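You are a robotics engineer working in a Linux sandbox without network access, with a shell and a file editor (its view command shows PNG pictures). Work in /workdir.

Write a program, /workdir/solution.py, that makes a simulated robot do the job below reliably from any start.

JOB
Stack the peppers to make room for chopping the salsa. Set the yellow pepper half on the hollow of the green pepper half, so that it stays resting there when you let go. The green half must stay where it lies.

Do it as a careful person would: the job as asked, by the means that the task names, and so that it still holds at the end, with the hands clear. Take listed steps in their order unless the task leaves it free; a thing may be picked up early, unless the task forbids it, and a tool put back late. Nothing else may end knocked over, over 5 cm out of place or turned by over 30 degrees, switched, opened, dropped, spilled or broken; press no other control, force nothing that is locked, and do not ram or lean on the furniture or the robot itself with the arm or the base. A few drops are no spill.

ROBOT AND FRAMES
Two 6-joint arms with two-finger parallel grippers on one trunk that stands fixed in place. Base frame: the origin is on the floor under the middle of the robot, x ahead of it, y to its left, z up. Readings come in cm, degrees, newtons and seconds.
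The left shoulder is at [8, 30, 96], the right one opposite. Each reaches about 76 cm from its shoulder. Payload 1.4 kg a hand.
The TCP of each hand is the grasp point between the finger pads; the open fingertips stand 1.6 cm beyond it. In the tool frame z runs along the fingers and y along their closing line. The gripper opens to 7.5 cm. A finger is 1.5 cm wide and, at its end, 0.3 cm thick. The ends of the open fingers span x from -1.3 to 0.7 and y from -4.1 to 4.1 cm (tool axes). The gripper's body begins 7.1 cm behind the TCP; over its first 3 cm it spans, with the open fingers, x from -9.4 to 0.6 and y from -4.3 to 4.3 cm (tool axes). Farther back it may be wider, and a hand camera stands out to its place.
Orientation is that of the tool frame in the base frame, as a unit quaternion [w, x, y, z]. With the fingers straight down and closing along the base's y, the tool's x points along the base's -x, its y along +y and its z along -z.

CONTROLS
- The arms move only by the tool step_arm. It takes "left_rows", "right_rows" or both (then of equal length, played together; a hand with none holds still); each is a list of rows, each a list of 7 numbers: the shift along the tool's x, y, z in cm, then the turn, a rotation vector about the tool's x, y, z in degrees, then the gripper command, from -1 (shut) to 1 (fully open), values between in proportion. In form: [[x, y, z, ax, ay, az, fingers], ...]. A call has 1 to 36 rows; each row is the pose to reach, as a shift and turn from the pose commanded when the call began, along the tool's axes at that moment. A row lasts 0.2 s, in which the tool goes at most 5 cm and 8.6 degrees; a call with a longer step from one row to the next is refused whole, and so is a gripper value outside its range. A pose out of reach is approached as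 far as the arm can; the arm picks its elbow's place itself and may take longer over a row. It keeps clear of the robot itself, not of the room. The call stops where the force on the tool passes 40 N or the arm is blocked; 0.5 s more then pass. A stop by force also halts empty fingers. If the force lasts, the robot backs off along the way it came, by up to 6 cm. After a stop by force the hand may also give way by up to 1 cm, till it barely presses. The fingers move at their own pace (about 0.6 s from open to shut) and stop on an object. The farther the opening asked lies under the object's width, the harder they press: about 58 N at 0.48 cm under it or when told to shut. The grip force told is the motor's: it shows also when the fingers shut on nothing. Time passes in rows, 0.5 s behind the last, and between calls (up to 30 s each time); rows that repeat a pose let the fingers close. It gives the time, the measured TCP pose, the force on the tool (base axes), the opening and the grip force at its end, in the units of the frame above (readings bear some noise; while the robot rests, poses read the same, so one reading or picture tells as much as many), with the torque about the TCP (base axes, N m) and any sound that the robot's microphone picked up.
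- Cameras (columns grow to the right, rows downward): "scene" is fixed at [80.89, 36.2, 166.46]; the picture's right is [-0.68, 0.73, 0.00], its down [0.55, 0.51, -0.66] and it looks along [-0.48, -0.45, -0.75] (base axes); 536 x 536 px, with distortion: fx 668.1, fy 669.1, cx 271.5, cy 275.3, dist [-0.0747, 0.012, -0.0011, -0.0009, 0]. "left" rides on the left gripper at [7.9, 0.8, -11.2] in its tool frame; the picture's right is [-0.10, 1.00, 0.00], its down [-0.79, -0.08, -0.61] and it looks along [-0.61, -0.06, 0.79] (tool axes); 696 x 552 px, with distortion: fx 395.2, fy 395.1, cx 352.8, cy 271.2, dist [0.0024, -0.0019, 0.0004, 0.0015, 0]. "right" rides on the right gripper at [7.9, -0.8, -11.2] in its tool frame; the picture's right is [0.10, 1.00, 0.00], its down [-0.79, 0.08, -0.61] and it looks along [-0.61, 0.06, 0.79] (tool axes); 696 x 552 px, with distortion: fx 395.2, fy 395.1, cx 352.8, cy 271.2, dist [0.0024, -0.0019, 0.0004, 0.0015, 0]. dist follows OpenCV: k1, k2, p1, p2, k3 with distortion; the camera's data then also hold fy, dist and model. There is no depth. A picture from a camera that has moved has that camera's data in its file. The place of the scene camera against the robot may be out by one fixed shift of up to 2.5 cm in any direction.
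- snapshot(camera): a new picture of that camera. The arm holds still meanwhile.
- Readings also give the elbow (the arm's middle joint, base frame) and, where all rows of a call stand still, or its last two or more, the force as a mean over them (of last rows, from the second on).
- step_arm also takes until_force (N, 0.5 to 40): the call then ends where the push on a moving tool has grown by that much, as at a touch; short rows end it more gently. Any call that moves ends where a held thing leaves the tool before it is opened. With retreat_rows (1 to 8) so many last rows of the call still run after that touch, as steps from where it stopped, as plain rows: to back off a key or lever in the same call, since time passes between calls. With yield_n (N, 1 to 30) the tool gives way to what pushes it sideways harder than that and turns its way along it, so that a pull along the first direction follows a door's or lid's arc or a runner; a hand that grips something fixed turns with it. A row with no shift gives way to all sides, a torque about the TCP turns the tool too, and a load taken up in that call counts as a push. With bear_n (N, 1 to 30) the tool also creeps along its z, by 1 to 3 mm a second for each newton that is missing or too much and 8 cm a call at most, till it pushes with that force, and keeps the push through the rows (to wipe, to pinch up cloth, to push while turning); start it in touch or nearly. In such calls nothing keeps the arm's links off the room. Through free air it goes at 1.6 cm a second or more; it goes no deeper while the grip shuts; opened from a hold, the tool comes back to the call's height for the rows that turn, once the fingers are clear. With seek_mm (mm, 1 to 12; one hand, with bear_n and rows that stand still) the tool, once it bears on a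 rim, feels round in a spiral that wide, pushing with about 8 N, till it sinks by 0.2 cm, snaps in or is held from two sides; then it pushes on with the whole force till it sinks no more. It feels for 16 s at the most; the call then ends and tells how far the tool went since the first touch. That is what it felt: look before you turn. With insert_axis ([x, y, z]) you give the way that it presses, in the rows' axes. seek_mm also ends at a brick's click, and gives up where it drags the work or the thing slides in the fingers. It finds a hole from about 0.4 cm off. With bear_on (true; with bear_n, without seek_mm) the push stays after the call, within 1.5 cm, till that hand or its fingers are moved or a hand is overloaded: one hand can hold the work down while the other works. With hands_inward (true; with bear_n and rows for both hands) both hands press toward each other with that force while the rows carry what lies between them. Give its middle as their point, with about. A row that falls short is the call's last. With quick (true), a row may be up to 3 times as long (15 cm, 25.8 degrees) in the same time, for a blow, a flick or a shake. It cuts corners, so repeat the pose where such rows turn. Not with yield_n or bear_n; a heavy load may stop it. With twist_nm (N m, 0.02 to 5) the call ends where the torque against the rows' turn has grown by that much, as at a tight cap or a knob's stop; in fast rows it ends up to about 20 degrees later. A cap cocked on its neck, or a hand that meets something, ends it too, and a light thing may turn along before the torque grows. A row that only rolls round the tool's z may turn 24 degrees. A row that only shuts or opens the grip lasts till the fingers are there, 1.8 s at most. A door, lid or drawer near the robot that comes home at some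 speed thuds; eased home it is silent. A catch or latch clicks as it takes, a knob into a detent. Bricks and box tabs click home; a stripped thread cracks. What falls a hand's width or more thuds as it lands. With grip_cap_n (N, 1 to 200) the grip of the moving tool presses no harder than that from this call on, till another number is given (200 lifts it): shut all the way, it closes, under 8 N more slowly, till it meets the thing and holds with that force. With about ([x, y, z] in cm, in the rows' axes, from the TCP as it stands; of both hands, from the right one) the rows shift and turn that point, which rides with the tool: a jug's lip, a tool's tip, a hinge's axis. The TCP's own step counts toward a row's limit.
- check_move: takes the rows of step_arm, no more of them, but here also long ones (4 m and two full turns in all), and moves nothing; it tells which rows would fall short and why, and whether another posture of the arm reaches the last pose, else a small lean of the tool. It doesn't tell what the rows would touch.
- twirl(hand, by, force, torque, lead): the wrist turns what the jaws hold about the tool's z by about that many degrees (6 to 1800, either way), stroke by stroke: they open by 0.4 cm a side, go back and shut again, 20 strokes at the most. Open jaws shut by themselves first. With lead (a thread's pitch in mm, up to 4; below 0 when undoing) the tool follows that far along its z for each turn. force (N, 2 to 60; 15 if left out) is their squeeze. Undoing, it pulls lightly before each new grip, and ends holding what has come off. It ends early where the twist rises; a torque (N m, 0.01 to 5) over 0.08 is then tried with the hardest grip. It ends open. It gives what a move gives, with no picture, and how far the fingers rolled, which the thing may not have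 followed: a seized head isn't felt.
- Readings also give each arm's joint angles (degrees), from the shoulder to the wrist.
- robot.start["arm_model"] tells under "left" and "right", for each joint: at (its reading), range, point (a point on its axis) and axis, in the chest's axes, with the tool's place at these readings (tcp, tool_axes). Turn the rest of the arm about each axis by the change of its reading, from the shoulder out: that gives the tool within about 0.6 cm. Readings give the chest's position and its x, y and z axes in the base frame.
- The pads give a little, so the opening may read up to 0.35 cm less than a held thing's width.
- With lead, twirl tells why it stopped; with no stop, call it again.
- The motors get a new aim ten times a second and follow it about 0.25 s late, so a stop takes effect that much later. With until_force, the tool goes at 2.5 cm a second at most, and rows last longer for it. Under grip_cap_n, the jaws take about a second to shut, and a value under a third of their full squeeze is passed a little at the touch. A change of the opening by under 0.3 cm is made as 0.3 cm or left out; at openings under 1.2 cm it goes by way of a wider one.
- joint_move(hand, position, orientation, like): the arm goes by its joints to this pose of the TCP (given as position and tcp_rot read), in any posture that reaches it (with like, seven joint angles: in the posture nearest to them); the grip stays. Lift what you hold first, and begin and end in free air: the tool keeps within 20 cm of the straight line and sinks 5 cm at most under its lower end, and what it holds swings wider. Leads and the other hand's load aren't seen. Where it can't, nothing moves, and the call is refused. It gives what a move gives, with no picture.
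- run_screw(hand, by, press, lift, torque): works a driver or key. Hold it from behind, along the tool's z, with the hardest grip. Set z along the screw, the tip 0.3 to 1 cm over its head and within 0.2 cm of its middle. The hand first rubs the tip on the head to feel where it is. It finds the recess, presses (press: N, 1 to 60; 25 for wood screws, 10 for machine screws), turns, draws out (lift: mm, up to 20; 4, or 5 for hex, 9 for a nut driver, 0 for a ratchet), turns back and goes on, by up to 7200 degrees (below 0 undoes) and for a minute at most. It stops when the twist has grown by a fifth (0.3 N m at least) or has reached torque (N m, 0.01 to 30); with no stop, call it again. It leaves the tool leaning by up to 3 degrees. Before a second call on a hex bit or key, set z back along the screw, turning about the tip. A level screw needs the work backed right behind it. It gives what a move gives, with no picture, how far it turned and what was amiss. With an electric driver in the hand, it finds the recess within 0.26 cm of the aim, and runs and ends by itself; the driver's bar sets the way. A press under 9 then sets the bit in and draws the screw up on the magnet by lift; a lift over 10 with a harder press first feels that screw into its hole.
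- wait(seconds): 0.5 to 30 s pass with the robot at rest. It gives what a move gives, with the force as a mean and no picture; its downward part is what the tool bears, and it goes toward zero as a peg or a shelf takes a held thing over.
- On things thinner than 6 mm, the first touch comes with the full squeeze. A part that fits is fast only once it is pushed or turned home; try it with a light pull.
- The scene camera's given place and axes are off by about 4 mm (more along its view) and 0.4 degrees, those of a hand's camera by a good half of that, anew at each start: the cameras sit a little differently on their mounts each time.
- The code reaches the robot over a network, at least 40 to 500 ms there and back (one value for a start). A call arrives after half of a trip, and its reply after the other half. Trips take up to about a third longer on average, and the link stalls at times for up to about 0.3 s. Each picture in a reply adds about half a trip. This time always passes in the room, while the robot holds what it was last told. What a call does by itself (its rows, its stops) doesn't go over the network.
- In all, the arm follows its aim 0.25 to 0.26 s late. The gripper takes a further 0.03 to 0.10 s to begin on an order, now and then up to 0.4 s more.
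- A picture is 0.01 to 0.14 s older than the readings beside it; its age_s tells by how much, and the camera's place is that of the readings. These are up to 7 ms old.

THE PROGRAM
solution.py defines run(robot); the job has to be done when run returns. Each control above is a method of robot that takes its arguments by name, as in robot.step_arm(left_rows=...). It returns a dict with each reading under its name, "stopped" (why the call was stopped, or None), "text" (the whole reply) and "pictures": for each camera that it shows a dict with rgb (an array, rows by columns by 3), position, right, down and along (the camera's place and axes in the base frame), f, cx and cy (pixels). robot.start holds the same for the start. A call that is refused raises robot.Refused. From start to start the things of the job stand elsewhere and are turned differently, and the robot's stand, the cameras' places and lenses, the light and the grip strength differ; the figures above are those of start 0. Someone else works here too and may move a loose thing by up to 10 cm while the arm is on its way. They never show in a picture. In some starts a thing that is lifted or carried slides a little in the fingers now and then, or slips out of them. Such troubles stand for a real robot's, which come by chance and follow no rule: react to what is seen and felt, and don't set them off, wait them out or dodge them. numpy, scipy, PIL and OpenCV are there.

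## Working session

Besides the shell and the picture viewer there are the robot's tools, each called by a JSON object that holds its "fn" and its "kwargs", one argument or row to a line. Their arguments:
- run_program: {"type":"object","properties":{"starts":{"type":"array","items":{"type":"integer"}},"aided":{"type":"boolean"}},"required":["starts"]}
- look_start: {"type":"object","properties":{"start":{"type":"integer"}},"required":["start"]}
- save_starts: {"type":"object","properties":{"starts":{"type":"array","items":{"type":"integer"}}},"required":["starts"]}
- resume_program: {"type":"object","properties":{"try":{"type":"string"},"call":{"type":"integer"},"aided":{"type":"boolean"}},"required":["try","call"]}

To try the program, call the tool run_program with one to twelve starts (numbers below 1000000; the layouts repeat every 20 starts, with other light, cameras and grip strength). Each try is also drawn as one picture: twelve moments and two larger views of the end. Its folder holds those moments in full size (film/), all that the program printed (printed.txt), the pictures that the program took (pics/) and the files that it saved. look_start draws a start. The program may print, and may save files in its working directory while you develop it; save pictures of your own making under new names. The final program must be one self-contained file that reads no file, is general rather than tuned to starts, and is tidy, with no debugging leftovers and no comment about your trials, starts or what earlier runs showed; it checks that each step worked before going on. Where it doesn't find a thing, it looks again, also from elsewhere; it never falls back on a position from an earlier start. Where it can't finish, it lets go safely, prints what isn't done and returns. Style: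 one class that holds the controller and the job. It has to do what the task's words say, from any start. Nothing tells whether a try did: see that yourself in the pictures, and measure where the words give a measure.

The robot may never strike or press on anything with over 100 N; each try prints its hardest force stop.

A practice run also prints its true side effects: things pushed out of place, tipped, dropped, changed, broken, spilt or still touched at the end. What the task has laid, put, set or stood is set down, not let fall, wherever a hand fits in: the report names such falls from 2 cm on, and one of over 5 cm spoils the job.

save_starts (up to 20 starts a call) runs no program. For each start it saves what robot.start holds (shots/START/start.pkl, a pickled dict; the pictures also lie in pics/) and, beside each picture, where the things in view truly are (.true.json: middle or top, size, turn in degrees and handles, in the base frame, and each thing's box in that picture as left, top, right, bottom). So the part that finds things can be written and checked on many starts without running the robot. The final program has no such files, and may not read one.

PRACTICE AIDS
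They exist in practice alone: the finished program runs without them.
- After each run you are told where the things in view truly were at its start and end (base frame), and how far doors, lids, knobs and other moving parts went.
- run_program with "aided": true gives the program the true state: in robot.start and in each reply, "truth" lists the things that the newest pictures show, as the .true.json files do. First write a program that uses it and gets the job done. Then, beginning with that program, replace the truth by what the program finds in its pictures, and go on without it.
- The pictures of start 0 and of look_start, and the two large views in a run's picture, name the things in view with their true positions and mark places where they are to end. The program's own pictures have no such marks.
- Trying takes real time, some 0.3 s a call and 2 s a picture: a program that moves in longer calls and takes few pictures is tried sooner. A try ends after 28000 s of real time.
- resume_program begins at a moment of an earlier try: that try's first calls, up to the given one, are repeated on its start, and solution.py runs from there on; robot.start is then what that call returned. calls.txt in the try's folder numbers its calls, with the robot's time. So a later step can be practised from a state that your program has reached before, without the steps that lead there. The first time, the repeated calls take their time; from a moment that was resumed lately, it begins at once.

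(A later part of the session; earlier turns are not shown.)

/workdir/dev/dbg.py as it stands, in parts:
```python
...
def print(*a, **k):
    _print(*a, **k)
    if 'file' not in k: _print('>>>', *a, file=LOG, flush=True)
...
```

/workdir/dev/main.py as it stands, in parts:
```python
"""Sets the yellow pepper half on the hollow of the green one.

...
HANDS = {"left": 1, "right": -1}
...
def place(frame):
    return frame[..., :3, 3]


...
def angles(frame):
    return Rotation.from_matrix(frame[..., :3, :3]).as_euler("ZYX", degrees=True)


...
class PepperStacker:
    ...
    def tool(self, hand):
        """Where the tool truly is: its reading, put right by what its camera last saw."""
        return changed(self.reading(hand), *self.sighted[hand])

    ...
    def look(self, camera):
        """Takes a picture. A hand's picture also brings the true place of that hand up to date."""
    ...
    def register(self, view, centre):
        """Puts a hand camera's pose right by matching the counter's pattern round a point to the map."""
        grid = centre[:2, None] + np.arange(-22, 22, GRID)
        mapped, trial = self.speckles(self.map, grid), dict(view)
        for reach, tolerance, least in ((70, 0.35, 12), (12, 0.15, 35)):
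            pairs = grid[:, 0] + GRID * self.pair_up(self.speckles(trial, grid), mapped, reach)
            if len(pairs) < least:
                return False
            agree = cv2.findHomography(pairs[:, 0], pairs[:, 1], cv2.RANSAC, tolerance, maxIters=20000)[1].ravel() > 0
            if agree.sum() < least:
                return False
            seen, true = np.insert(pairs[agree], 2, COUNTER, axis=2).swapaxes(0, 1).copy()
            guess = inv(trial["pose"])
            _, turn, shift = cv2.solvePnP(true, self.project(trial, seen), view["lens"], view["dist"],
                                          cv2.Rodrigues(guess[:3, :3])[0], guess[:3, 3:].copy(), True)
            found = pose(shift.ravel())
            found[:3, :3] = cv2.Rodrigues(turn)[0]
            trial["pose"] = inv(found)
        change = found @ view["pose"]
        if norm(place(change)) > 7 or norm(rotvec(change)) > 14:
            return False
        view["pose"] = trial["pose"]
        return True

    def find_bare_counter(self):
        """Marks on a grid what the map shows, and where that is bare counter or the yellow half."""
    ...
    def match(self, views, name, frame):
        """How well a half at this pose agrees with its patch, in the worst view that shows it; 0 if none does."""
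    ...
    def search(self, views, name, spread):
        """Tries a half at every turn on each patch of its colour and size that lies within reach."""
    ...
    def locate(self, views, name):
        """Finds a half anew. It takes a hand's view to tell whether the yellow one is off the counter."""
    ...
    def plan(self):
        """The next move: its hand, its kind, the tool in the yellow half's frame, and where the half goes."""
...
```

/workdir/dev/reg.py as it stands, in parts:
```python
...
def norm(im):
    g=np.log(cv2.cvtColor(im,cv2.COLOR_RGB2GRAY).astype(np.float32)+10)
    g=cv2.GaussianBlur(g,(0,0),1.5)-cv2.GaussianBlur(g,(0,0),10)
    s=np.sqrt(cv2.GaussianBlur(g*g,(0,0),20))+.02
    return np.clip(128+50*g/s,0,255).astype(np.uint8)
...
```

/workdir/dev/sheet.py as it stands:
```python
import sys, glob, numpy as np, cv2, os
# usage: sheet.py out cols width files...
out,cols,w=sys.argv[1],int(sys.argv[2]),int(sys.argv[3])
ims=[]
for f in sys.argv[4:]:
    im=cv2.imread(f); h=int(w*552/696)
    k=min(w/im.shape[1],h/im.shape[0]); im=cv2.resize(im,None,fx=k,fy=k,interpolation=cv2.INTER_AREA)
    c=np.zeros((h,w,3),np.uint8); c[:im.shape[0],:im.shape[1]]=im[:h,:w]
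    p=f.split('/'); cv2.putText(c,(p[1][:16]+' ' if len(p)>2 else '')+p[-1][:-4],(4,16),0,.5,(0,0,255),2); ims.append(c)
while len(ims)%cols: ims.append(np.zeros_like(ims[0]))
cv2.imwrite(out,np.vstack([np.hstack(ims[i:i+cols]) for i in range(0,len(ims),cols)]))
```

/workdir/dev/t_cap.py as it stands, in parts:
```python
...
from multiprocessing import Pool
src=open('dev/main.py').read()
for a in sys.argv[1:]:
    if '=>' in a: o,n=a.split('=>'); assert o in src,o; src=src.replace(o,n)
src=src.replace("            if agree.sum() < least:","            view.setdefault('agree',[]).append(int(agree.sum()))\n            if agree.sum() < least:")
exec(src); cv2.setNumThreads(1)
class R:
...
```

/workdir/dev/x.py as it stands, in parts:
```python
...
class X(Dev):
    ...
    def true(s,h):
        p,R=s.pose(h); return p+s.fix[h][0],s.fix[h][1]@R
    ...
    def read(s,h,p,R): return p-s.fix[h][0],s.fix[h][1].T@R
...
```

```bash
cd /workdir && grep -E "^\[(1[2-9]|2[0-4])\|" runs/026_start40000/log.txt | cut -c1-150; python3 - <<'E'
import pickle,numpy as np
st,log=pickle.load(open('/workdir/runs/026_start40000/log.pkl','rb'))
for n in (14,15,16,17):
    name,k,rep=log[n-1]; print(n,name,[x for x in rep if x not in('text',)][:30] if name=='snapshot' else '', rep.get('right_position'), rep.get('time_s'))
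    if name=='snapshot': p=rep['pictures']['right']; print({a:b for a,b in p.items() if a!='rgb'})
print(log[14][2]['text']); print(np.round(log[14][1]['right_rows'],2))
E
python3 dev/sheet.py dev/s.png 3 600 runs/026_start40000/v014.jpg runs/026_start40000/v016.jpg runs/026_start40000/v021.jpg
```

```text
[12|28.4]   look right 999 fix [ 0.46 -2.34 -1.14] [-2.29  4.2  -2.81] mount [  8.12  -0.54 -11.26]
[12|28.4] track yellow True ['r'] mid [50.7  10.86 91.5 ] yaw -174 tilt 0 iou [0.95]
[13|31.6]   mv r 4 tool [51.07 10.73 92.89] lag [-0.02 -0.18  0.32] gap 6.41 6.1 F [2.0, 0.2, 1.5] 
[14|31.6]   look right 999 fix [ 0.45 -2.3  -1.17] [-2.31  4.21 -2.9 ] mount [  8.12  -0.54 -11.26]
[14|31.6] track yellow True ['r'] mid [51.17 10.93 91.48] yaw -173 tilt 2 iou [0.95]
[15|34.3]   mv r 7 tool [51.16 10.84 97.1 ] lag [ 0.08 -0.11  0.03] gap 6.41 6.2 F [-7.4, -6.3, -2.8] 
[16|34.3]   look right 999 fix [-0.42 -2.92 -3.44] [-4.51  6.87 -2.79] mount [  8.12  -0.54 -11.26]
[16|34.3] track yellow True ['r'] mid [50.33 10.34 93.42] yaw -172 tilt 3 iou [0.95]
[17|36.8]   mv r 5 tool [48.73  9.   96.54] lag [-0.04  0.06 -0.83] gap 6.41 6.5 F [3.2, 1.7, 0.4] 
[18|37.9]   mv r 2 tool [48.83  8.77 96.48] lag [-0.06 -0.   -1.76] gap 6.41 7.2 F [3.1, 2.1, -1.8] 
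[19|39.0]   mv r 2 tool [48.93  8.79 98.82] lag [ 0.02 -0.04 -0.19] gap 6.41 6.2 F [-4.5, -3.2, -2.4] 
[20|40.1]   mv r 2 tool [48.69  8.71 96.55] lag [-0.14 -0.16 -1.04] gap 6.41 6.1 F [4.5, 1.5, 0.9] 
[21|40.1]   look right 999 fix [ 0.26 -2.14 -1.2 ] [-2.54  4.24 -2.52] mount [  8.12  -0.54 -11.26]
[21|40.1] track yellow True ['r'] mid [49.53  9.65 97.43] yaw -168 tilt 3 iou [0.96]
[22|44.8]   mv r 16 tool [51.77 -7.38 96.49] lag [ 0.09  0.12 -0.87] gap 6.41 6.4 F [4.8, 2.7, 0.3] 
[23|46.1]   mv r 3 tool [51.6  -7.56 98.37] lag [-0.08 -0.06 -0.67] gap 6.41 6.5 F [-5.8, -0.5, -3.4] 
[24|46.1]   look right 999 fix [ 0.08 -1.84 -0.76] [-1.72  4.73 -2.35] mount [  8.12  -0.54 -11.26]
[24|46.1] track yellow True ['r'] mid [51.61 -7.1  97.46] yaw -168 tilt 4 iou [0.94]
14 snapshot ['stopped', 'taken', 'pictures'] None None
{'position': array([51.46, -0.47, 95.7 ]), 'right': array([-0.9476, -0.0969, -0.3044]), 'down': array([-0.3112,  0.0653,  0.9481]), 'along': array([-0.072 ,  0.9931, -0.0921]), 'f': 395.2, 'cx': 352.8, 'cy': 271.2, 'fy': 395.1, 'dist': array([ 0.0024, -0.0019,  0.0004,  0.0015,  0.    ]), 'model': 'radial', 'age_s': 0.121}
15 step_arm  [50.71, 13.14, 98.27] 34.3
16 snapshot ['stopped', 'taken', 'pictures'] None None
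{'position': array([51.52, -0.48, 99.89]), 'right': array([-0.9486, -0.0984, -0.3009]), 'down': array([-0.3081,  0.0675,  0.949 ]), 'along': array([-0.0731,  0.9928, -0.0943]), 'f': 395.2, 'cx': 352.8, 'cy': 271.2, 'fy': 395.1, 'dist': array([ 0.0024, -0.0019,  0.0004,  0.0015,  0.    ]), 'model': 'radial', 'age_s': 0.132}
17 step_arm  [49.15, 11.92, 99.98] 36.8
time_s: 34.3
left_position: [19.93, 53.74, 102.09]
left_tcp_rot: [0.148, -0.494, 0.852, 0.088]
left_ft_force: [-0.6, -1.6, -1.2]
left_moment: [-0.03, 0.07, 0.01]
left_finger_gap: 7.5
left_gripper_force: 0.0
left_joint angles: [-59.4, -7.4, 0.0, 102.0, 65.6, 90.5, 0.7]
left_elbow: [5.3, 28.78, 122.21]
right_position: [50.71, 13.14, 98.27]
right_tcp_rot: [-0.358, 0.687, -0.595, -0.213]
right_ft_force: [-7.4, -6.3, -2.8]
right_moment: [0.09, -0.09, 0.01]
right_finger_gap: 6.41
right_gripper_force: 6.2
right_joint angles: [39.0, 60.8, 0.0, 22.2, 55.8, 60.3, -47.7]
right_elbow: [25.51, -14.3, 108.9]
right joints allow a turn about the tool's z of: [0.0, -70.0]
chest position: [-0.01, -0.01, 96.0]
chest axes: [[1.0, 0.0, 0.0], [0.0, 1.0, 0.0], [0.0, 0.0, 1.0]]
[[-0.16 -0.05 -0.15  0.    0.    0.   -1.  ]
 [-0.62 -0.21 -0.56  0.    0.    0.   -1.  ]
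 [-1.27 -0.43 -1.15  0.    0.    0.   -1.  ]
 [-1.99 -0.67 -1.81  0.    0.    0.   -1.  ]
 [-2.64 -0.88 -2.4   0.    0.    0.   -1.  ]
 [-3.09 -1.04 -2.81  0.    0.    0.   -1.  ]
 [-3.25 -1.09 -2.95  0.    0.    0.   -1.  ]]
```

View /workdir/dev/s.png

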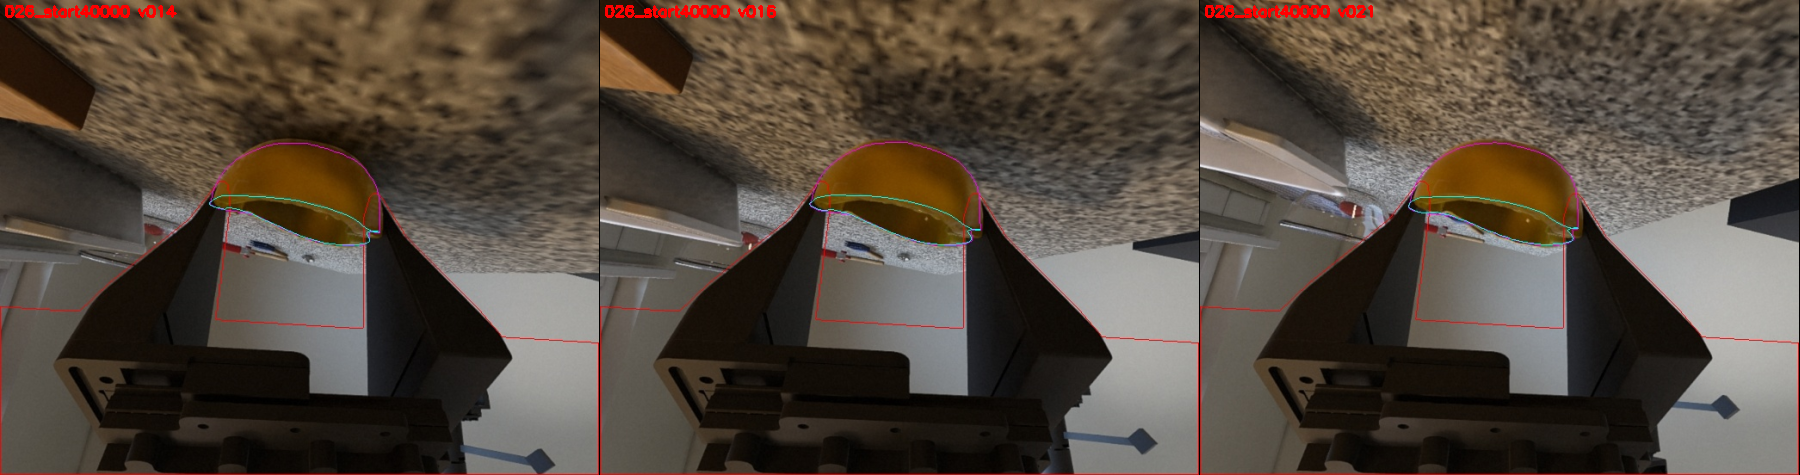

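```bash
cd /workdir && cat > dev/jumps.py <<'E'
import re,sys,numpy as np
res=[]
for d in sys.argv[1:]:
    try: L=open(d+'/log.txt').read().split('\n')
    except: continue
    last={}; tool={}; lt={}
    for l in L:
        m=re.search(r"\[(\d+)\|.*mv (.) \d+ tool \[(.*?)\]",l)
        if m: tool[m[2]]=np.array(m[3].split(),float); mv=l
        m=re.search(r"\[(\d+)\|.*look (.)\w+ (\d+) fix \[(.*?)\] \[(.*?)\]",l)
        if m and m[3]!='0' and m[2] in tool:
            h=m[2]; f=np.array((m[4]+' '+m[5]).split(),float)
            if h in last and np.linalg.norm(tool[h]-lt[h])<7: res.append((np.linalg.norm((f-last[h])[:3]).round(2),np.linalg.norm((f-last[h])[3:]).round(1),d[5:],m[1],mv[:130]))
            last[h]=f; lt[h]=tool[h]
print(len(res),np.percentile([r[0] for r in res],[50,90,99]))
for r in sorted(res,reverse=True)[:10]: print(*r)
E
python3 dev/jumps.py runs/02*
```

```text
860 [0.1    0.32   0.5341]
2.51 3.5 026_start40000 16 [15|34.3]   mv r 7 tool [51.16 10.84 97.1 ] lag [ 0.08 -0.11  0.03] gap 6.41 6.2 F [-7.4, -6.3, -2.8] 
2.47 3.3 026_start40000 21 [20|40.1]   mv r 2 tool [48.69  8.71 96.55] lag [-0.14 -0.16 -1.04] gap 6.41 6.1 F [4.5, 1.5, 0.9] 
0.9 0.9 027_start223 25 [24|54.8]   mv l 36 tool [60.52  6.77 99.09] lag [-0.19  0.61  0.25] gap 7.47 0.0 F [-4.2, 3.8, -1.0] 
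0.82 0.4 020_start23 18 [17|44.1]   mv l 38 tool [61.52  7.47 99.53] lag [-0.13  0.37  0.47] gap 7.49 0.2 F [-5.7, 3.6, -1.2] 
0.76 1.0 027_start243 26 [25|56.8]   mv l 39 tool [62.04  7.69 99.64] lag [-0.13  0.42  0.26] gap 7.5 0.1 F [-4.9, 3.6, -1.0] 
0.75 0.2 021_start23 29 [28|58.7]   mv l 40 tool [61.97  8.59 99.33] lag [-0.19  0.71  0.05] gap 7.46 0.1 F [-5.3, 2.2, -2.5] 
0.73 0.2 020_start32 29 [28|45.0]   mv r 8 tool [53.78 -0.9  96.06] lag [-0.09  0.22 -1.09] gap 2.32 0.1 F [-4.8, -1.0, -3.2] 
0.58 0.9 025_start133 39 [38|81.9]   mv l 28 tool [ 46.77   2.6  100.24] lag [0.03 0.27 0.17] gap 7.5 0.1 F [-4.4, 3.4, -1.9] 
0.54 0.9 026_start5007 19 [18|37.1]   mv l 3 tool [49.59  0.07 97.94] lag [-0.06  0.15 -1.15] gap 6.28 8.6 F [0.5, 0.7, -3.3] 
0.53 1.0 024_start127 26 [25|68.5]   mv l 3 tool [48.83 -0.75 97.7 ] lag [ 0.06  0.18 -0.83] gap 6.27 9.5 F [-2.1, 0.9, -2.9] 
```

```bash
cd /workdir && tail -22 runs/029_start164/log.txt | cut -c1-170; python3 dev/sheet.py dev/s.png 3 600 $(ls runs/029_start164/v*.jpg | tail -3)
```

```text
[24|53.7]   look left 999 fix [-0.88  1.    0.01] [ 0.61 -0.51 -0.24] mount [  7.84   1.1  -10.92]
[24|53.7] track yellow True ['l'] mid [51.3  13.72 96.98] yaw 58 tilt 3 iou [0.93] | TRUE [52.2, 12.7, 96.9] 60.0 1
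[25|57.5]   mv l 9 tool [50.3   5.42 97.41] lag [-0.1   0.28  0.17] gap 6.22 8.6 F [-5.9, 4.8, -2.9] 
[26|57.5]   look left 999 fix [-0.91  0.97 -0.09] [ 0.69 -0.64 -0.26] mount [  7.84   1.1  -10.92]
[26|57.5] track yellow True ['l'] mid [50.53  5.2  96.73] yaw 58 tilt 0 iou [0.98] | TRUE [51.5, 4.3, 96.7] 60.0 1
[26|57.5] track green True ['l'] mid [50.69  5.17 91.8 ] yaw -118 tilt 0 iou [0.94] | TRUE [51.4, 4.4, 91.8] -120.0 0
[27|59.8]   mv l 2 tool [50.44  5.14 96.35] lag [-0.33  0.36  0.14] gap 6.22 8.5 F [0.6, 1.3, -0.1] 
[28|59.8]   look left 999 fix [-0.91  1.01 -0.1 ] [ 0.72 -0.5  -0.21] mount [  7.84   1.1  -10.92]
[28|59.8] track yellow True ['l'] mid [50.68  4.97 95.75] yaw 59 tilt 1 iou [0.98] | TRUE [51.7, 4.0, 95.8] 60.0 1
[28|59.8] track green True ['l'] mid [50.71  5.15 91.8 ] yaw -118 tilt 0 iou [0.93] | TRUE [51.4, 4.4, 91.8] -120.0 0
[29|62.1]   mv l 2 tool [50.99  4.87 95.86] lag [-0.05  0.16  0.61] gap 6.22 8.1 F [2.9, -1.0, 1.8] 
[30|63.2]   mv l 1 tool [50.94  4.9  95.7 ] lag [ 0.17 -0.01  0.92] gap 6.22 8.4 F [5.8, -2.2, 3.2] 
[31|64.3]   mv l 1 tool [51.18  4.8  95.39] lag [ 0.64 -0.28  0.93] gap 6.23 8.9 F [5.1, -2.6, 5.1] 
[32|65.3]   mv l 1 tool [50.94  5.02 95.28] lag [ 0.86 -0.33  0.82] gap 6.22 8.6 F [-1.2, 0.2, 0.1] 
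[33|67.2]   mv l 4 tool [50.57  5.22 95.13] lag [ 0.49 -0.13  0.67] gap 7.5 0.0 F [0.0, 0.0, 0.6] 
[34|68.9]   mv l 4 tool [49.88  5.65 97.73] lag [-0.    0.18  0.33] gap 7.5 0.0 F [-6.1, 3.3, -2.9] 
[35|70.8]   mv l 5 tool [ 48.26   6.62 102.49] lag [ 0.14  0.1  -0.41] gap 7.5 0.0 F [-1.1, 0.6, -2.4] 
[36|70.8]   look left 999 fix [-0.96  0.96 -0.06] [ 0.71 -0.53 -0.36] mount [  7.84   1.1  -10.92]
[38|78.7]   mv l 26 tool [ 19.03  54.75 101.84] lag [-0.02 -0.21 -0.11] gap 7.5 0.1 F [-2.3, -3.7, -3.0] 
[39|78.7] track green True ['l', 's'] mid [50.64  5.34 91.8 ] yaw -122 tilt 0 iou [0.94 0.96] | TRUE [51.5, 4.4, 91.8] -120.0 0
[39|78.7] track yellow True ['l', 's'] mid [51.5   4.72 94.62] yaw 58 tilt 14 iou [0.95 0.92] | TRUE [52.4, 3.8, 94.7] 61.0 11
>>> The yellow half rests on the hollow of the green half.
```

View /workdir/dev/s.png

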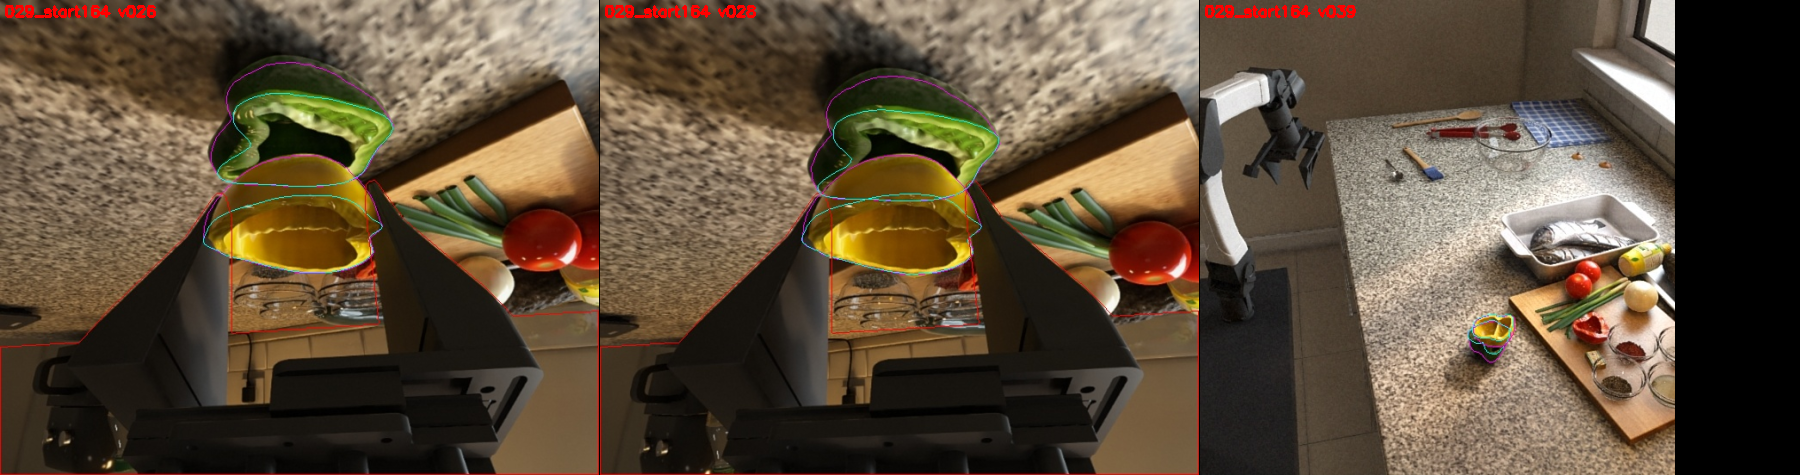

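```bash
cd /workdir && ls shots | wc -l; ls shots | sort -n | tr '\n' ' '; cat dev/t_scene.py; ls shots/0 shots/0/pics
```

```text
20
0 1 2 3 4 5 6 7 8 9 10 11 12 13 14 15 16 17 18 19 import sys; sys.path.insert(0,'dev')
from vis import *
import pickle,json,time
np.set_printoptions(precision=2,suppress=True)
for s in range(20):
    t0=time.time()
    v=make_view(pickle.load(open(f'shots/{s}/start.pkl','rb'))['pictures']['scene'])
    T={t['name'].split()[0]:t for t in json.load(open(f'shots/{s}/pics/000_scene.true.json'))['things']}
    o=f'{s:2d}'
    for n in SKIN:
        r=search(v,n)
        if not r: o+=' NONE'; continue
        p,R,iou,_=r[0][0]; dy=lambda R:(yaw(R)-T[n]['yaw']+180)%360-180
        alt=max([x[2] for x in r[0] if abs((yaw(x[1])-yaw(R)+180)%360-180)>30])
        o+=f" | {n} {p[:2]-T[n]['centre'][:2]} {dy(R):5.0f} iou {iou:.3f} altyaw {alt:.3f} others {[round(float(x[0][2]),2) for x in r[1:]]}"
    print(o,round(time.time()-t0,1))
shots/0:
pics
start.pkl

shots/0/pics:
000_left.json
000_left.png
000_left.true.json
000_right.json
000_right.png
000_right.true.json
000_scene.json
000_scene.png
000_scene.true.json
```

{"fn": "save_starts", "kwargs": {
  "starts": [500,501,502,503,504,505,506,507,508,509,510,511,512,513,514,515,516,517,518,519]
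}}

```text
shots/500: start.pkl, pics/000_scene.true.json, pics/000_right.true.json, pics/000_left.true.json
shots/501: start.pkl, pics/000_scene.true.json, pics/000_right.true.json, pics/000_left.true.json
shots/502: start.pkl, pics/000_scene.true.json, pics/000_right.true.json, pics/000_left.true.json
shots/503: start.pkl, pics/000_scene.true.json, pics/000_right.true.json, pics/000_left.true.json
shots/504: start.pkl, pics/000_scene.true.json, pics/000_right.true.json, pics/000_left.true.json
shots/505: start.pkl, pics/000_scene.true.json, pics/000_right.true.json, pics/000_left.true.json
shots/506: start.pkl, pics/000_scene.true.json, pics/000_right.true.json, pics/000_left.true.json
shots/507: start.pkl, pics/000_scene.true.json, pics/000_right.true.json, pics/000_left.true.json
shots/508: start.pkl, pics/000_scene.true.json, pics/000_right.true.json, pics/000_left.true.json
shots/509: start.pkl, pics/000_scene.true.json, pics/000_right.true.json, pics/000_left.true.json
shots/510: start.pkl, pics/000_scene.true.json, pics/000_right.true.json, pics/000_left.true.json
shots/511: start.pkl, pics/000_scene.true.json, pics/000_right.true.json, pics/000_left.true.json
shots/512: start.pkl, pics/000_scene.true.json, pics/000_right.true.json, pics/000_left.true.json
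shots/513: start.pkl, pics/000_scene.true.json, pics/000_right.true.json, pics/000_left.true.json
shots/514: start.pkl, pics/000_scene.true.json, pics/000_right.true.json, pics/000_left.true.json
shots/515: start.pkl, pics/000_scene.true.json, pics/000_right.true.json, pics/000_left.true.json
shots/516: start.pkl, pics/000_scene.true.json, pics/000_right.true.json, pics/000_left.true.json
shots/517: start.pkl, pics/000_scene.true.json, pics/000_right.true.json, pics/000_left.true.json
shots/518: start.pkl, pics/000_scene.true.json, pics/000_right.true.json, pics/000_left.true.json
shots/519: start.pkl, pics/000_scene.true.json, pics/000_right.true.json, pics/000_left.true.json
```

{"fn": "save_starts", "kwargs": {
  "starts": [520,521,522,523,524,525,526,527,528,529,530,531,532,533,534,535,536,537,538,539]
}}

```text
shots/520: start.pkl, pics/000_scene.true.json, pics/000_right.true.json, pics/000_left.true.json
shots/521: start.pkl, pics/000_scene.true.json, pics/000_right.true.json, pics/000_left.true.json
shots/522: start.pkl, pics/000_scene.true.json, pics/000_right.true.json, pics/000_left.true.json
shots/523: start.pkl, pics/000_scene.true.json, pics/000_right.true.json, pics/000_left.true.json
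shots/524: start.pkl, pics/000_scene.true.json, pics/000_right.true.json, pics/000_left.true.json
shots/525: start.pkl, pics/000_scene.true.json, pics/000_right.true.json, pics/000_left.true.json
shots/526: start.pkl, pics/000_scene.true.json, pics/000_right.true.json, pics/000_left.true.json
shots/527: start.pkl, pics/000_scene.true.json, pics/000_right.true.json, pics/000_left.true.json
shots/528: start.pkl, pics/000_scene.true.json, pics/000_right.true.json, pics/000_left.true.json
shots/529: start.pkl, pics/000_scene.true.json, pics/000_right.true.json, pics/000_left.true.json
shots/530: start.pkl, pics/000_scene.true.json, pics/000_right.true.json, pics/000_left.true.json
shots/531: start.pkl, pics/000_scene.true.json, pics/000_right.true.json, pics/000_left.true.json
shots/532: start.pkl, pics/000_scene.true.json, pics/000_right.true.json, pics/000_left.true.json
shots/533: start.pkl, pics/000_scene.true.json, pics/000_right.true.json, pics/000_left.true.json
shots/534: start.pkl, pics/000_scene.true.json, pics/000_right.true.json, pics/000_left.true.json
shots/535: start.pkl, pics/000_scene.true.json, pics/000_right.true.json, pics/000_left.true.json
shots/536: start.pkl, pics/000_scene.true.json, pics/000_right.true.json, pics/000_left.true.json
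shots/537: start.pkl, pics/000_scene.true.json, pics/000_right.true.json, pics/000_left.true.json
shots/538: start.pkl, pics/000_scene.true.json, pics/000_right.true.json, pics/000_left.true.json
shots/539: start.pkl, pics/000_scene.true.json, pics/000_right.true.json, pics/000_left.true.json
```

{"fn": "save_starts", "kwargs": {
  "starts": [540,541,542,543,544,545,546,547,548,549,550,551,552,553,554,555,556,557,558,559]
}}

```text
shots/540: start.pkl, pics/000_scene.true.json, pics/000_right.true.json, pics/000_left.true.json
shots/541: start.pkl, pics/000_scene.true.json, pics/000_right.true.json, pics/000_left.true.json
shots/542: start.pkl, pics/000_scene.true.json, pics/000_right.true.json, pics/000_left.true.json
shots/543: start.pkl, pics/000_scene.true.json, pics/000_right.true.json, pics/000_left.true.json
shots/544: start.pkl, pics/000_scene.true.json, pics/000_right.true.json, pics/000_left.true.json
shots/545: start.pkl, pics/000_scene.true.json, pics/000_right.true.json, pics/000_left.true.json
shots/546: start.pkl, pics/000_scene.true.json, pics/000_right.true.json, pics/000_left.true.json
shots/547: start.pkl, pics/000_scene.true.json, pics/000_right.true.json, pics/000_left.true.json
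shots/548: start.pkl, pics/000_scene.true.json, pics/000_right.true.json, pics/000_left.true.json
shots/549: start.pkl, pics/000_scene.true.json, pics/000_right.true.json, pics/000_left.true.json
shots/550: start.pkl, pics/000_scene.true.json, pics/000_right.true.json, pics/000_left.true.json
shots/551: start.pkl, pics/000_scene.true.json, pics/000_right.true.json, pics/000_left.true.json
shots/552: start.pkl, pics/000_scene.true.json, pics/000_right.true.json, pics/000_left.true.json
shots/553: start.pkl, pics/000_scene.true.json, pics/000_right.true.json, pics/000_left.true.json
shots/554: start.pkl, pics/000_scene.true.json, pics/000_right.true.json, pics/000_left.true.json
shots/555: start.pkl, pics/000_scene.true.json, pics/000_right.true.json, pics/000_left.true.json
shots/556: start.pkl, pics/000_scene.true.json, pics/000_right.true.json, pics/000_left.true.json
shots/557: start.pkl, pics/000_scene.true.json, pics/000_right.true.json, pics/000_left.true.json
shots/558: start.pkl, pics/000_scene.true.json, pics/000_right.true.json, pics/000_left.true.json
shots/559: start.pkl, pics/000_scene.true.json, pics/000_right.true.json, pics/000_left.true.json
```

{"fn": "save_starts", "kwargs": {
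  "starts": [560,561,562,563,564,565,566,567,568,569,570,571,572,573,574,575,576,577,578,579]
}}

```text
shots/560: start.pkl, pics/000_scene.true.json, pics/000_right.true.json, pics/000_left.true.json
shots/561: start.pkl, pics/000_scene.true.json, pics/000_right.true.json, pics/000_left.true.json
shots/562: start.pkl, pics/000_scene.true.json, pics/000_right.true.json, pics/000_left.true.json
shots/563: start.pkl, pics/000_scene.true.json, pics/000_right.true.json, pics/000_left.true.json
shots/564: start.pkl, pics/000_scene.true.json, pics/000_right.true.json, pics/000_left.true.json
shots/565: start.pkl, pics/000_scene.true.json, pics/000_right.true.json, pics/000_left.true.json
shots/566: start.pkl, pics/000_scene.true.json, pics/000_right.true.json, pics/000_left.true.json
shots/567: start.pkl, pics/000_scene.true.json, pics/000_right.true.json, pics/000_left.true.json
shots/568: start.pkl, pics/000_scene.true.json, pics/000_right.true.json, pics/000_left.true.json
shots/569: start.pkl, pics/000_scene.true.json, pics/000_right.true.json, pics/000_left.true.json
shots/570: start.pkl, pics/000_scene.true.json, pics/000_right.true.json, pics/000_left.true.json
shots/571: start.pkl, pics/000_scene.true.json, pics/000_right.true.json, pics/000_left.true.json
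shots/572: start.pkl, pics/000_scene.true.json, pics/000_right.true.json, pics/000_left.true.json
shots/573: start.pkl, pics/000_scene.true.json, pics/000_right.true.json, pics/000_left.true.json
shots/574: start.pkl, pics/000_scene.true.json, pics/000_right.true.json, pics/000_left.true.json
shots/575: start.pkl, pics/000_scene.true.json, pics/000_right.true.json, pics/000_left.true.json
shots/576: start.pkl, pics/000_scene.true.json, pics/000_right.true.json, pics/000_left.true.json
shots/577: start.pkl, pics/000_scene.true.json, pics/000_right.true.json, pics/000_left.true.json
shots/578: start.pkl, pics/000_scene.true.json, pics/000_right.true.json, pics/000_left.true.json
shots/579: start.pkl, pics/000_scene.true.json, pics/000_right.true.json, pics/000_left.true.json
```

{"fn": "save_starts", "kwargs": {
  "starts": [580,581,582,583,584,585,586,587,588,589,590,591,592,593,594,595,596,597,598,599]
}}

```text
shots/580: start.pkl, pics/000_scene.true.json, pics/000_right.true.json, pics/000_left.true.json
shots/581: start.pkl, pics/000_scene.true.json, pics/000_right.true.json, pics/000_left.true.json
shots/582: start.pkl, pics/000_scene.true.json, pics/000_right.true.json, pics/000_left.true.json
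shots/583: start.pkl, pics/000_scene.true.json, pics/000_right.true.json, pics/000_left.true.json
shots/584: start.pkl, pics/000_scene.true.json, pics/000_right.true.json, pics/000_left.true.json
shots/585: start.pkl, pics/000_scene.true.json, pics/000_right.true.json, pics/000_left.true.json
shots/586: start.pkl, pics/000_scene.true.json, pics/000_right.true.json, pics/000_left.true.json
shots/587: start.pkl, pics/000_scene.true.json, pics/000_right.true.json, pics/000_left.true.json
shots/588: start.pkl, pics/000_scene.true.json, pics/000_right.true.json, pics/000_left.true.json
shots/589: start.pkl, pics/000_scene.true.json, pics/000_right.true.json, pics/000_left.true.json
shots/590: start.pkl, pics/000_scene.true.json, pics/000_right.true.json, pics/000_left.true.json
shots/591: start.pkl, pics/000_scene.true.json, pics/000_right.true.json, pics/000_left.true.json
shots/592: start.pkl, pics/000_scene.true.json, pics/000_right.true.json, pics/000_left.true.json
shots/593: start.pkl, pics/000_scene.true.json, pics/000_right.true.json, pics/000_left.true.json
shots/594: start.pkl, pics/000_scene.true.json, pics/000_right.true.json, pics/000_left.true.json
shots/595: start.pkl, pics/000_scene.true.json, pics/000_right.true.json, pics/000_left.true.json
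shots/596: start.pkl, pics/000_scene.true.json, pics/000_right.true.json, pics/000_left.true.json
shots/597: start.pkl, pics/000_scene.true.json, pics/000_right.true.json, pics/000_left.true.json
shots/598: start.pkl, pics/000_scene.true.json, pics/000_right.true.json, pics/000_left.true.json
shots/599: start.pkl, pics/000_scene.true.json, pics/000_right.true.json, pics/000_left.true.json
```

{"fn": "save_starts", "kwargs": {
  "starts": [600,601,602,603,604,605,606,607,608,609,610,611,612,613,614,615,616,617,618,619]
}}

```text
shots/600: start.pkl, pics/000_scene.true.json, pics/000_right.true.json, pics/000_left.true.json
shots/601: start.pkl, pics/000_scene.true.json, pics/000_right.true.json, pics/000_left.true.json
shots/602: start.pkl, pics/000_scene.true.json, pics/000_right.true.json, pics/000_left.true.json
shots/603: start.pkl, pics/000_scene.true.json, pics/000_right.true.json, pics/000_left.true.json
shots/604: start.pkl, pics/000_scene.true.json, pics/000_right.true.json, pics/000_left.true.json
shots/605: start.pkl, pics/000_scene.true.json, pics/000_right.true.json, pics/000_left.true.json
shots/606: start.pkl, pics/000_scene.true.json, pics/000_right.true.json, pics/000_left.true.json
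shots/607: start.pkl, pics/000_scene.true.json, pics/000_right.true.json, pics/000_left.true.json
shots/608: start.pkl, pics/000_scene.true.json, pics/000_right.true.json, pics/000_left.true.json
shots/609: start.pkl, pics/000_scene.true.json, pics/000_right.true.json, pics/000_left.true.json
shots/610: start.pkl, pics/000_scene.true.json, pics/000_right.true.json, pics/000_left.true.json
shots/611: start.pkl, pics/000_scene.true.json, pics/000_right.true.json, pics/000_left.true.json
shots/612: start.pkl, pics/000_scene.true.json, pics/000_right.true.json, pics/000_left.true.json
shots/613: start.pkl, pics/000_scene.true.json, pics/000_right.true.json, pics/000_left.true.json
shots/614: start.pkl, pics/000_scene.true.json, pics/000_right.true.json, pics/000_left.true.json
shots/615: start.pkl, pics/000_scene.true.json, pics/000_right.true.json, pics/000_left.true.json
shots/616: start.pkl, pics/000_scene.true.json, pics/000_right.true.json, pics/000_left.true.json
shots/617: start.pkl, pics/000_scene.true.json, pics/000_right.true.json, pics/000_left.true.json
shots/618: start.pkl, pics/000_scene.true.json, pics/000_right.true.json, pics/000_left.true.json
shots/619: start.pkl, pics/000_scene.true.json, pics/000_right.true.json, pics/000_left.true.json
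```

{"fn": "save_starts", "kwargs": {
  "starts": [620,621,622,623,624,625,626,627,628,629,630,631,632,633,634,635,636,637,638,639]
}}

```text
shots/620: start.pkl, pics/000_scene.true.json, pics/000_right.true.json, pics/000_left.true.json
shots/621: start.pkl, pics/000_scene.true.json, pics/000_right.true.json, pics/000_left.true.json
shots/622: start.pkl, pics/000_scene.true.json, pics/000_right.true.json, pics/000_left.true.json
shots/623: start.pkl, pics/000_scene.true.json, pics/000_right.true.json, pics/000_left.true.json
shots/624: start.pkl, pics/000_scene.true.json, pics/000_right.true.json, pics/000_left.true.json
shots/625: start.pkl, pics/000_scene.true.json, pics/000_right.true.json, pics/000_left.true.json
shots/626: start.pkl, pics/000_scene.true.json, pics/000_right.true.json, pics/000_left.true.json
shots/627: start.pkl, pics/000_scene.true.json, pics/000_right.true.json, pics/000_left.true.json
shots/628: start.pkl, pics/000_scene.true.json, pics/000_right.true.json, pics/000_left.true.json
shots/629: start.pkl, pics/000_scene.true.json, pics/000_right.true.json, pics/000_left.true.json
shots/630: start.pkl, pics/000_scene.true.json, pics/000_right.true.json, pics/000_left.true.json
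shots/631: start.pkl, pics/000_scene.true.json, pics/000_right.true.json, pics/000_left.true.json
shots/632: start.pkl, pics/000_scene.true.json, pics/000_right.true.json, pics/000_left.true.json
shots/633: start.pkl, pics/000_scene.true.json, pics/000_right.true.json, pics/000_left.true.json
shots/634: start.pkl, pics/000_scene.true.json, pics/000_right.true.json, pics/000_left.true.json
shots/635: start.pkl, pics/000_scene.true.json, pics/000_right.true.json, pics/000_left.true.json
shots/636: start.pkl, pics/000_scene.true.json, pics/000_right.true.json, pics/000_left.true.json
shots/637: start.pkl, pics/000_scene.true.json, pics/000_right.true.json, pics/000_left.true.json
shots/638: start.pkl, pics/000_scene.true.json, pics/000_right.true.json, pics/000_left.true.json
shots/639: start.pkl, pics/000_scene.true.json, pics/000_right.true.json, pics/000_left.true.json
```

{"fn": "save_starts", "kwargs": {
  "starts": [640,641,642,643,644,645,646,647,648,649,650,651,652,653,654,655,656,657,658,659]
}}

```text
shots/640: start.pkl, pics/000_scene.true.json, pics/000_right.true.json, pics/000_left.true.json
shots/641: start.pkl, pics/000_scene.true.json, pics/000_right.true.json, pics/000_left.true.json
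shots/642: start.pkl, pics/000_scene.true.json, pics/000_right.true.json, pics/000_left.true.json
shots/643: start.pkl, pics/000_scene.true.json, pics/000_right.true.json, pics/000_left.true.json
shots/644: start.pkl, pics/000_scene.true.json, pics/000_right.true.json, pics/000_left.true.json
shots/645: start.pkl, pics/000_scene.true.json, pics/000_right.true.json, pics/000_left.true.json
shots/646: start.pkl, pics/000_scene.true.json, pics/000_right.true.json, pics/000_left.true.json
shots/647: start.pkl, pics/000_scene.true.json, pics/000_right.true.json, pics/000_left.true.json
shots/648: start.pkl, pics/000_scene.true.json, pics/000_right.true.json, pics/000_left.true.json
shots/649: start.pkl, pics/000_scene.true.json, pics/000_right.true.json, pics/000_left.true.json
shots/650: start.pkl, pics/000_scene.true.json, pics/000_right.true.json, pics/000_left.true.json
shots/651: start.pkl, pics/000_scene.true.json, pics/000_right.true.json, pics/000_left.true.json
shots/652: start.pkl, pics/000_scene.true.json, pics/000_right.true.json, pics/000_left.true.json
shots/653: start.pkl, pics/000_scene.true.json, pics/000_right.true.json, pics/000_left.true.json
shots/654: start.pkl, pics/000_scene.true.json, pics/000_right.true.json, pics/000_left.true.json
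shots/655: start.pkl, pics/000_scene.true.json, pics/000_right.true.json, pics/000_left.true.json
shots/656: start.pkl, pics/000_scene.true.json, pics/000_right.true.json, pics/000_left.true.json
shots/657: start.pkl, pics/000_scene.true.json, pics/000_right.true.json, pics/000_left.true.json
shots/658: start.pkl, pics/000_scene.true.json, pics/000_right.true.json, pics/000_left.true.json
shots/659: start.pkl, pics/000_scene.true.json, pics/000_right.true.json, pics/000_left.true.json
```

```bash
cd /workdir && cat > dev/t_starts.py <<'E'
"""offline: finding, registering and planning on saved starts"""
import pickle,sys,time,glob,json
from multiprocessing import Pool
src=open('dev/main.py').read()
for a in sys.argv[1:]:
    if '=>' in a: o,n=a.split('=>'); assert o in src,o; src=src.replace(o,n)
src=src.replace("            if agree.sum() < least:","            view.setdefault('agree',[]).append(int(agree.sum()))\n            if agree.sum() < least:")
exec(src); cv2.setNumThreads(1); np.set_printoptions(precision=1,suppress=True,linewidth=200)
class R:
    def __init__(s,st): s.start=st
    def snapshot(s,camera): return s.start
def one(s):
    st=pickle.load(open(f'shots/{s}/start.pkl','rb')); J=PepperStacker(R(st)); J.map=J.look('scene'); bad=[]
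    T={t['name'].split()[0]:t for t in json.load(open(f'shots/{s}/pics/000_scene.true.json'))['things'] if 'pepper half' in t['name']}
    px=norm(place(J.map['pose'])-[48,0,90])/J.map['lens'][0,0]
    if len(J.calibrated)<2: bad.append(f'calibrated {J.calibrated}')
    for n in ('green','yellow'):
        if not J.locate([J.map],n): bad.append(f'{n} missing (listed {n in T})'); continue
        F=J.halves[n]; m=J.match([J.map],n,F)
        if n not in T: bad.append(f'{n} found but unlisted {place(F)}'); continue
        d=place(F)[:2]-T[n]['centre'][:2]; e=(angles(F)[0]-T[n]['yaw']+180)%360-180
        if n=='yellow': e=(e+90)%180-90
        if norm(d)>3.5 or abs(e)>20 or m<0.86: bad.append(f'{n} off {d} {e:.0f} {m:.2f}')
    ag=[]
    for h in HANDS:
        b=J.sighted[h]; v=J.look(h); ag.append((v.get('agree',[])+[0,0])[1] if J.sighted[h] is not b else 0)
    if max(ag)<60: bad.append(f'register {ag}')
    kind=''
    if len(J.halves)==2:
        J.sighted={h:(np.eye(4),np.eye(4)) for h in HANDS}
        try: J.find_bare_counter(); m=J.plan(); kind=m[0][0]+m[1]
        except RuntimeError as e: bad.append(str(e))
    return s,round(px,2),kind,bad
S=[int(a) for a in sys.argv[1:] if a.isdigit()] or sorted(int(d[6:]) for d in glob.glob('shots/*'))
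with Pool(2) as p: res=p.map(one,S)
for r in res:
    if r[3]: print(*r)
for k in range(20): print(k,' '.join(r[2] or '-' for r in res if r[0]%20==k))
E
time python3 dev/t_starts.py
```

```text
2 0.19 lstack ['register [0, 0]']
3 0.16 ldraw ['register [0, 0]']
12 0.17 ldraw ['register [0, 0]']
13 0.13 lstack ['register [0, 0]']
16 0.13 lshift ['register [0, 0]']
17 0.19 lstack ['register [0, 0]']
18 0.25 rdraw ['register [0, 0]']
502 0.14 lstack ['register [0, 0]']
503 0.15 ldraw ['register [0, 0]']
512 0.13 rdraw ['register [0, 0]']
513 0.12 lstack ['register [0, 0]']
516 0.18 lshift ['register [0, 0]']
517 0.19 lstack ['register [0, 0]']
518 0.19 ldraw ['register [0, 0]']
522 0.19 lstack ['register [0, 0]']
523 0.19 ldraw ['register [0, 0]']
532 0.19 rdraw ['register [0, 0]']
533 0.13 lstack ['register [0, 0]']
536 0.12 lshift ['register [0, 0]']
537 0.19 lstack ['register [0, 0]']
538 0.14 ldraw ['register [0, 0]']
542 0.16 lstack ['register [0, 0]']
543 0.16 rdraw ['register [0, 0]']
552 0.19 rdraw ['register [0, 0]']
553 0.19 lstack ['register [0, 0]']
556 0.25 lshift ['register [0, 0]']
557 0.14 lstack ['register [0, 0]']
558 0.14 ldraw ['register [0, 0]']
562 0.14 lstack ['register [0, 0]']
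563 0.14 ldraw ['register [0, 0]']
572 0.16 rdraw ['register [0, 0]']
573 0.17 lstack ['register [0, 0]']
574 0.21  ['green missing (listed True)']
576 0.13 lshift ['register [0, 0]']
577 0.19 lstack ['register [0, 0]']
578 0.19 ldraw ['register [0, 0]']
581 0.2 lstack ['yellow off [-2.1 -0.2] -75 0.94']
582 0.19 lstack ['register [0, 0]']
583 0.17 ldraw ['register [0, 0]']
588 0.19  ['green missing (listed True)']
592 0.16 rdraw ['register [0, 0]']
593 0.19 lstack ['register [0, 0]']
596 0.18 lshift ['register [0, 0]']
597 0.19 lstack ['register [0, 0]']
598 0.17 rdraw ['register [0, 0]']
602 0.16 lstack ['register [0, 0]']
603 0.19 ldraw ['register [0, 0]']
612 0.13 ldraw ['register [0, 0]']
613 0.17 lstack ['register [0, 0]']
616 0.13 lshift ['register [0, 0]']
617 0.13 lstack ['register [0, 0]']
618 0.13 ldraw ['register [0, 0]']
622 0.16 lstack ['register [0, 0]']
623 0.16 ldraw ['register [0, 0]']
632 0.17 rdraw ['register [0, 0]']
633 0.19 lstack ['register [0, 0]']
636 0.14 lshift ['register [0, 0]']
637 0.13 lstack ['register [0, 0]']
638 0.17 ldraw ['register [0, 0]']
642 0.13 lstack ['register [0, 0]']
643 0.14 ldraw ['register [0, 0]']
647 0.2  ['green missing (listed True)']
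652 0.18 ldraw ['register [0, 0]']
653 0.14 lstack ['register [0, 0]']
656 0.19 lshift ['register [0, 0]']
657 0.17 lstack ['register [0, 0]']
658 0.18 rdraw ['register [0, 0]']
0 lshift rstack lshift rstack lshift lshift lstack rdraw lshift
1 lstack lstack lstack lstack lstack lstack lstack lstack lstack
2 lstack lstack lstack lstack lstack lstack lstack lstack lstack
3 ldraw ldraw ldraw rdraw ldraw ldraw ldraw ldraw ldraw
4 lstack lstack lstack lstack lstack lstack lstack lstack lstack
5 lstack lstack lstack lstack lstack lstack lstack lstack lstack
6 lstack lstack lstack lstack lstack lstack lstack lstack lstack
7 lstack rdraw lstack rdraw rdraw lstack rdraw lstack -
8 lstack lstack rstack rstack lstack - lstack lstack rstack
9 lstack lstack lstack lstack lstack lstack lstack lstack lstack
10 rstack rstack rstack rstack rstack rstack rstack rstack rstack
11 rstack rstack rstack rstack rstack rstack rstack rstack rstack
12 ldraw rdraw rdraw rdraw rdraw rdraw ldraw rdraw ldraw
13 lstack lstack lstack lstack lstack lstack lstack lstack lstack
14 lshift lstack lshift lshift - lshift lstack lstack lstack
15 rstack lstack lstack rstack lstack lstack lstack lstack lstack
16 lshift lshift lshift lshift lshift lshift lshift lshift lshift
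17 lstack lstack lstack lstack lstack lstack lstack lstack lstack
18 rdraw ldraw ldraw ldraw ldraw rdraw ldraw ldraw rdraw
19 lstack lstack lstack lstack lstack lstack lstack lstack lstack
real	5m3.892s
user	9m13.307s
sys	0m14.436s
```

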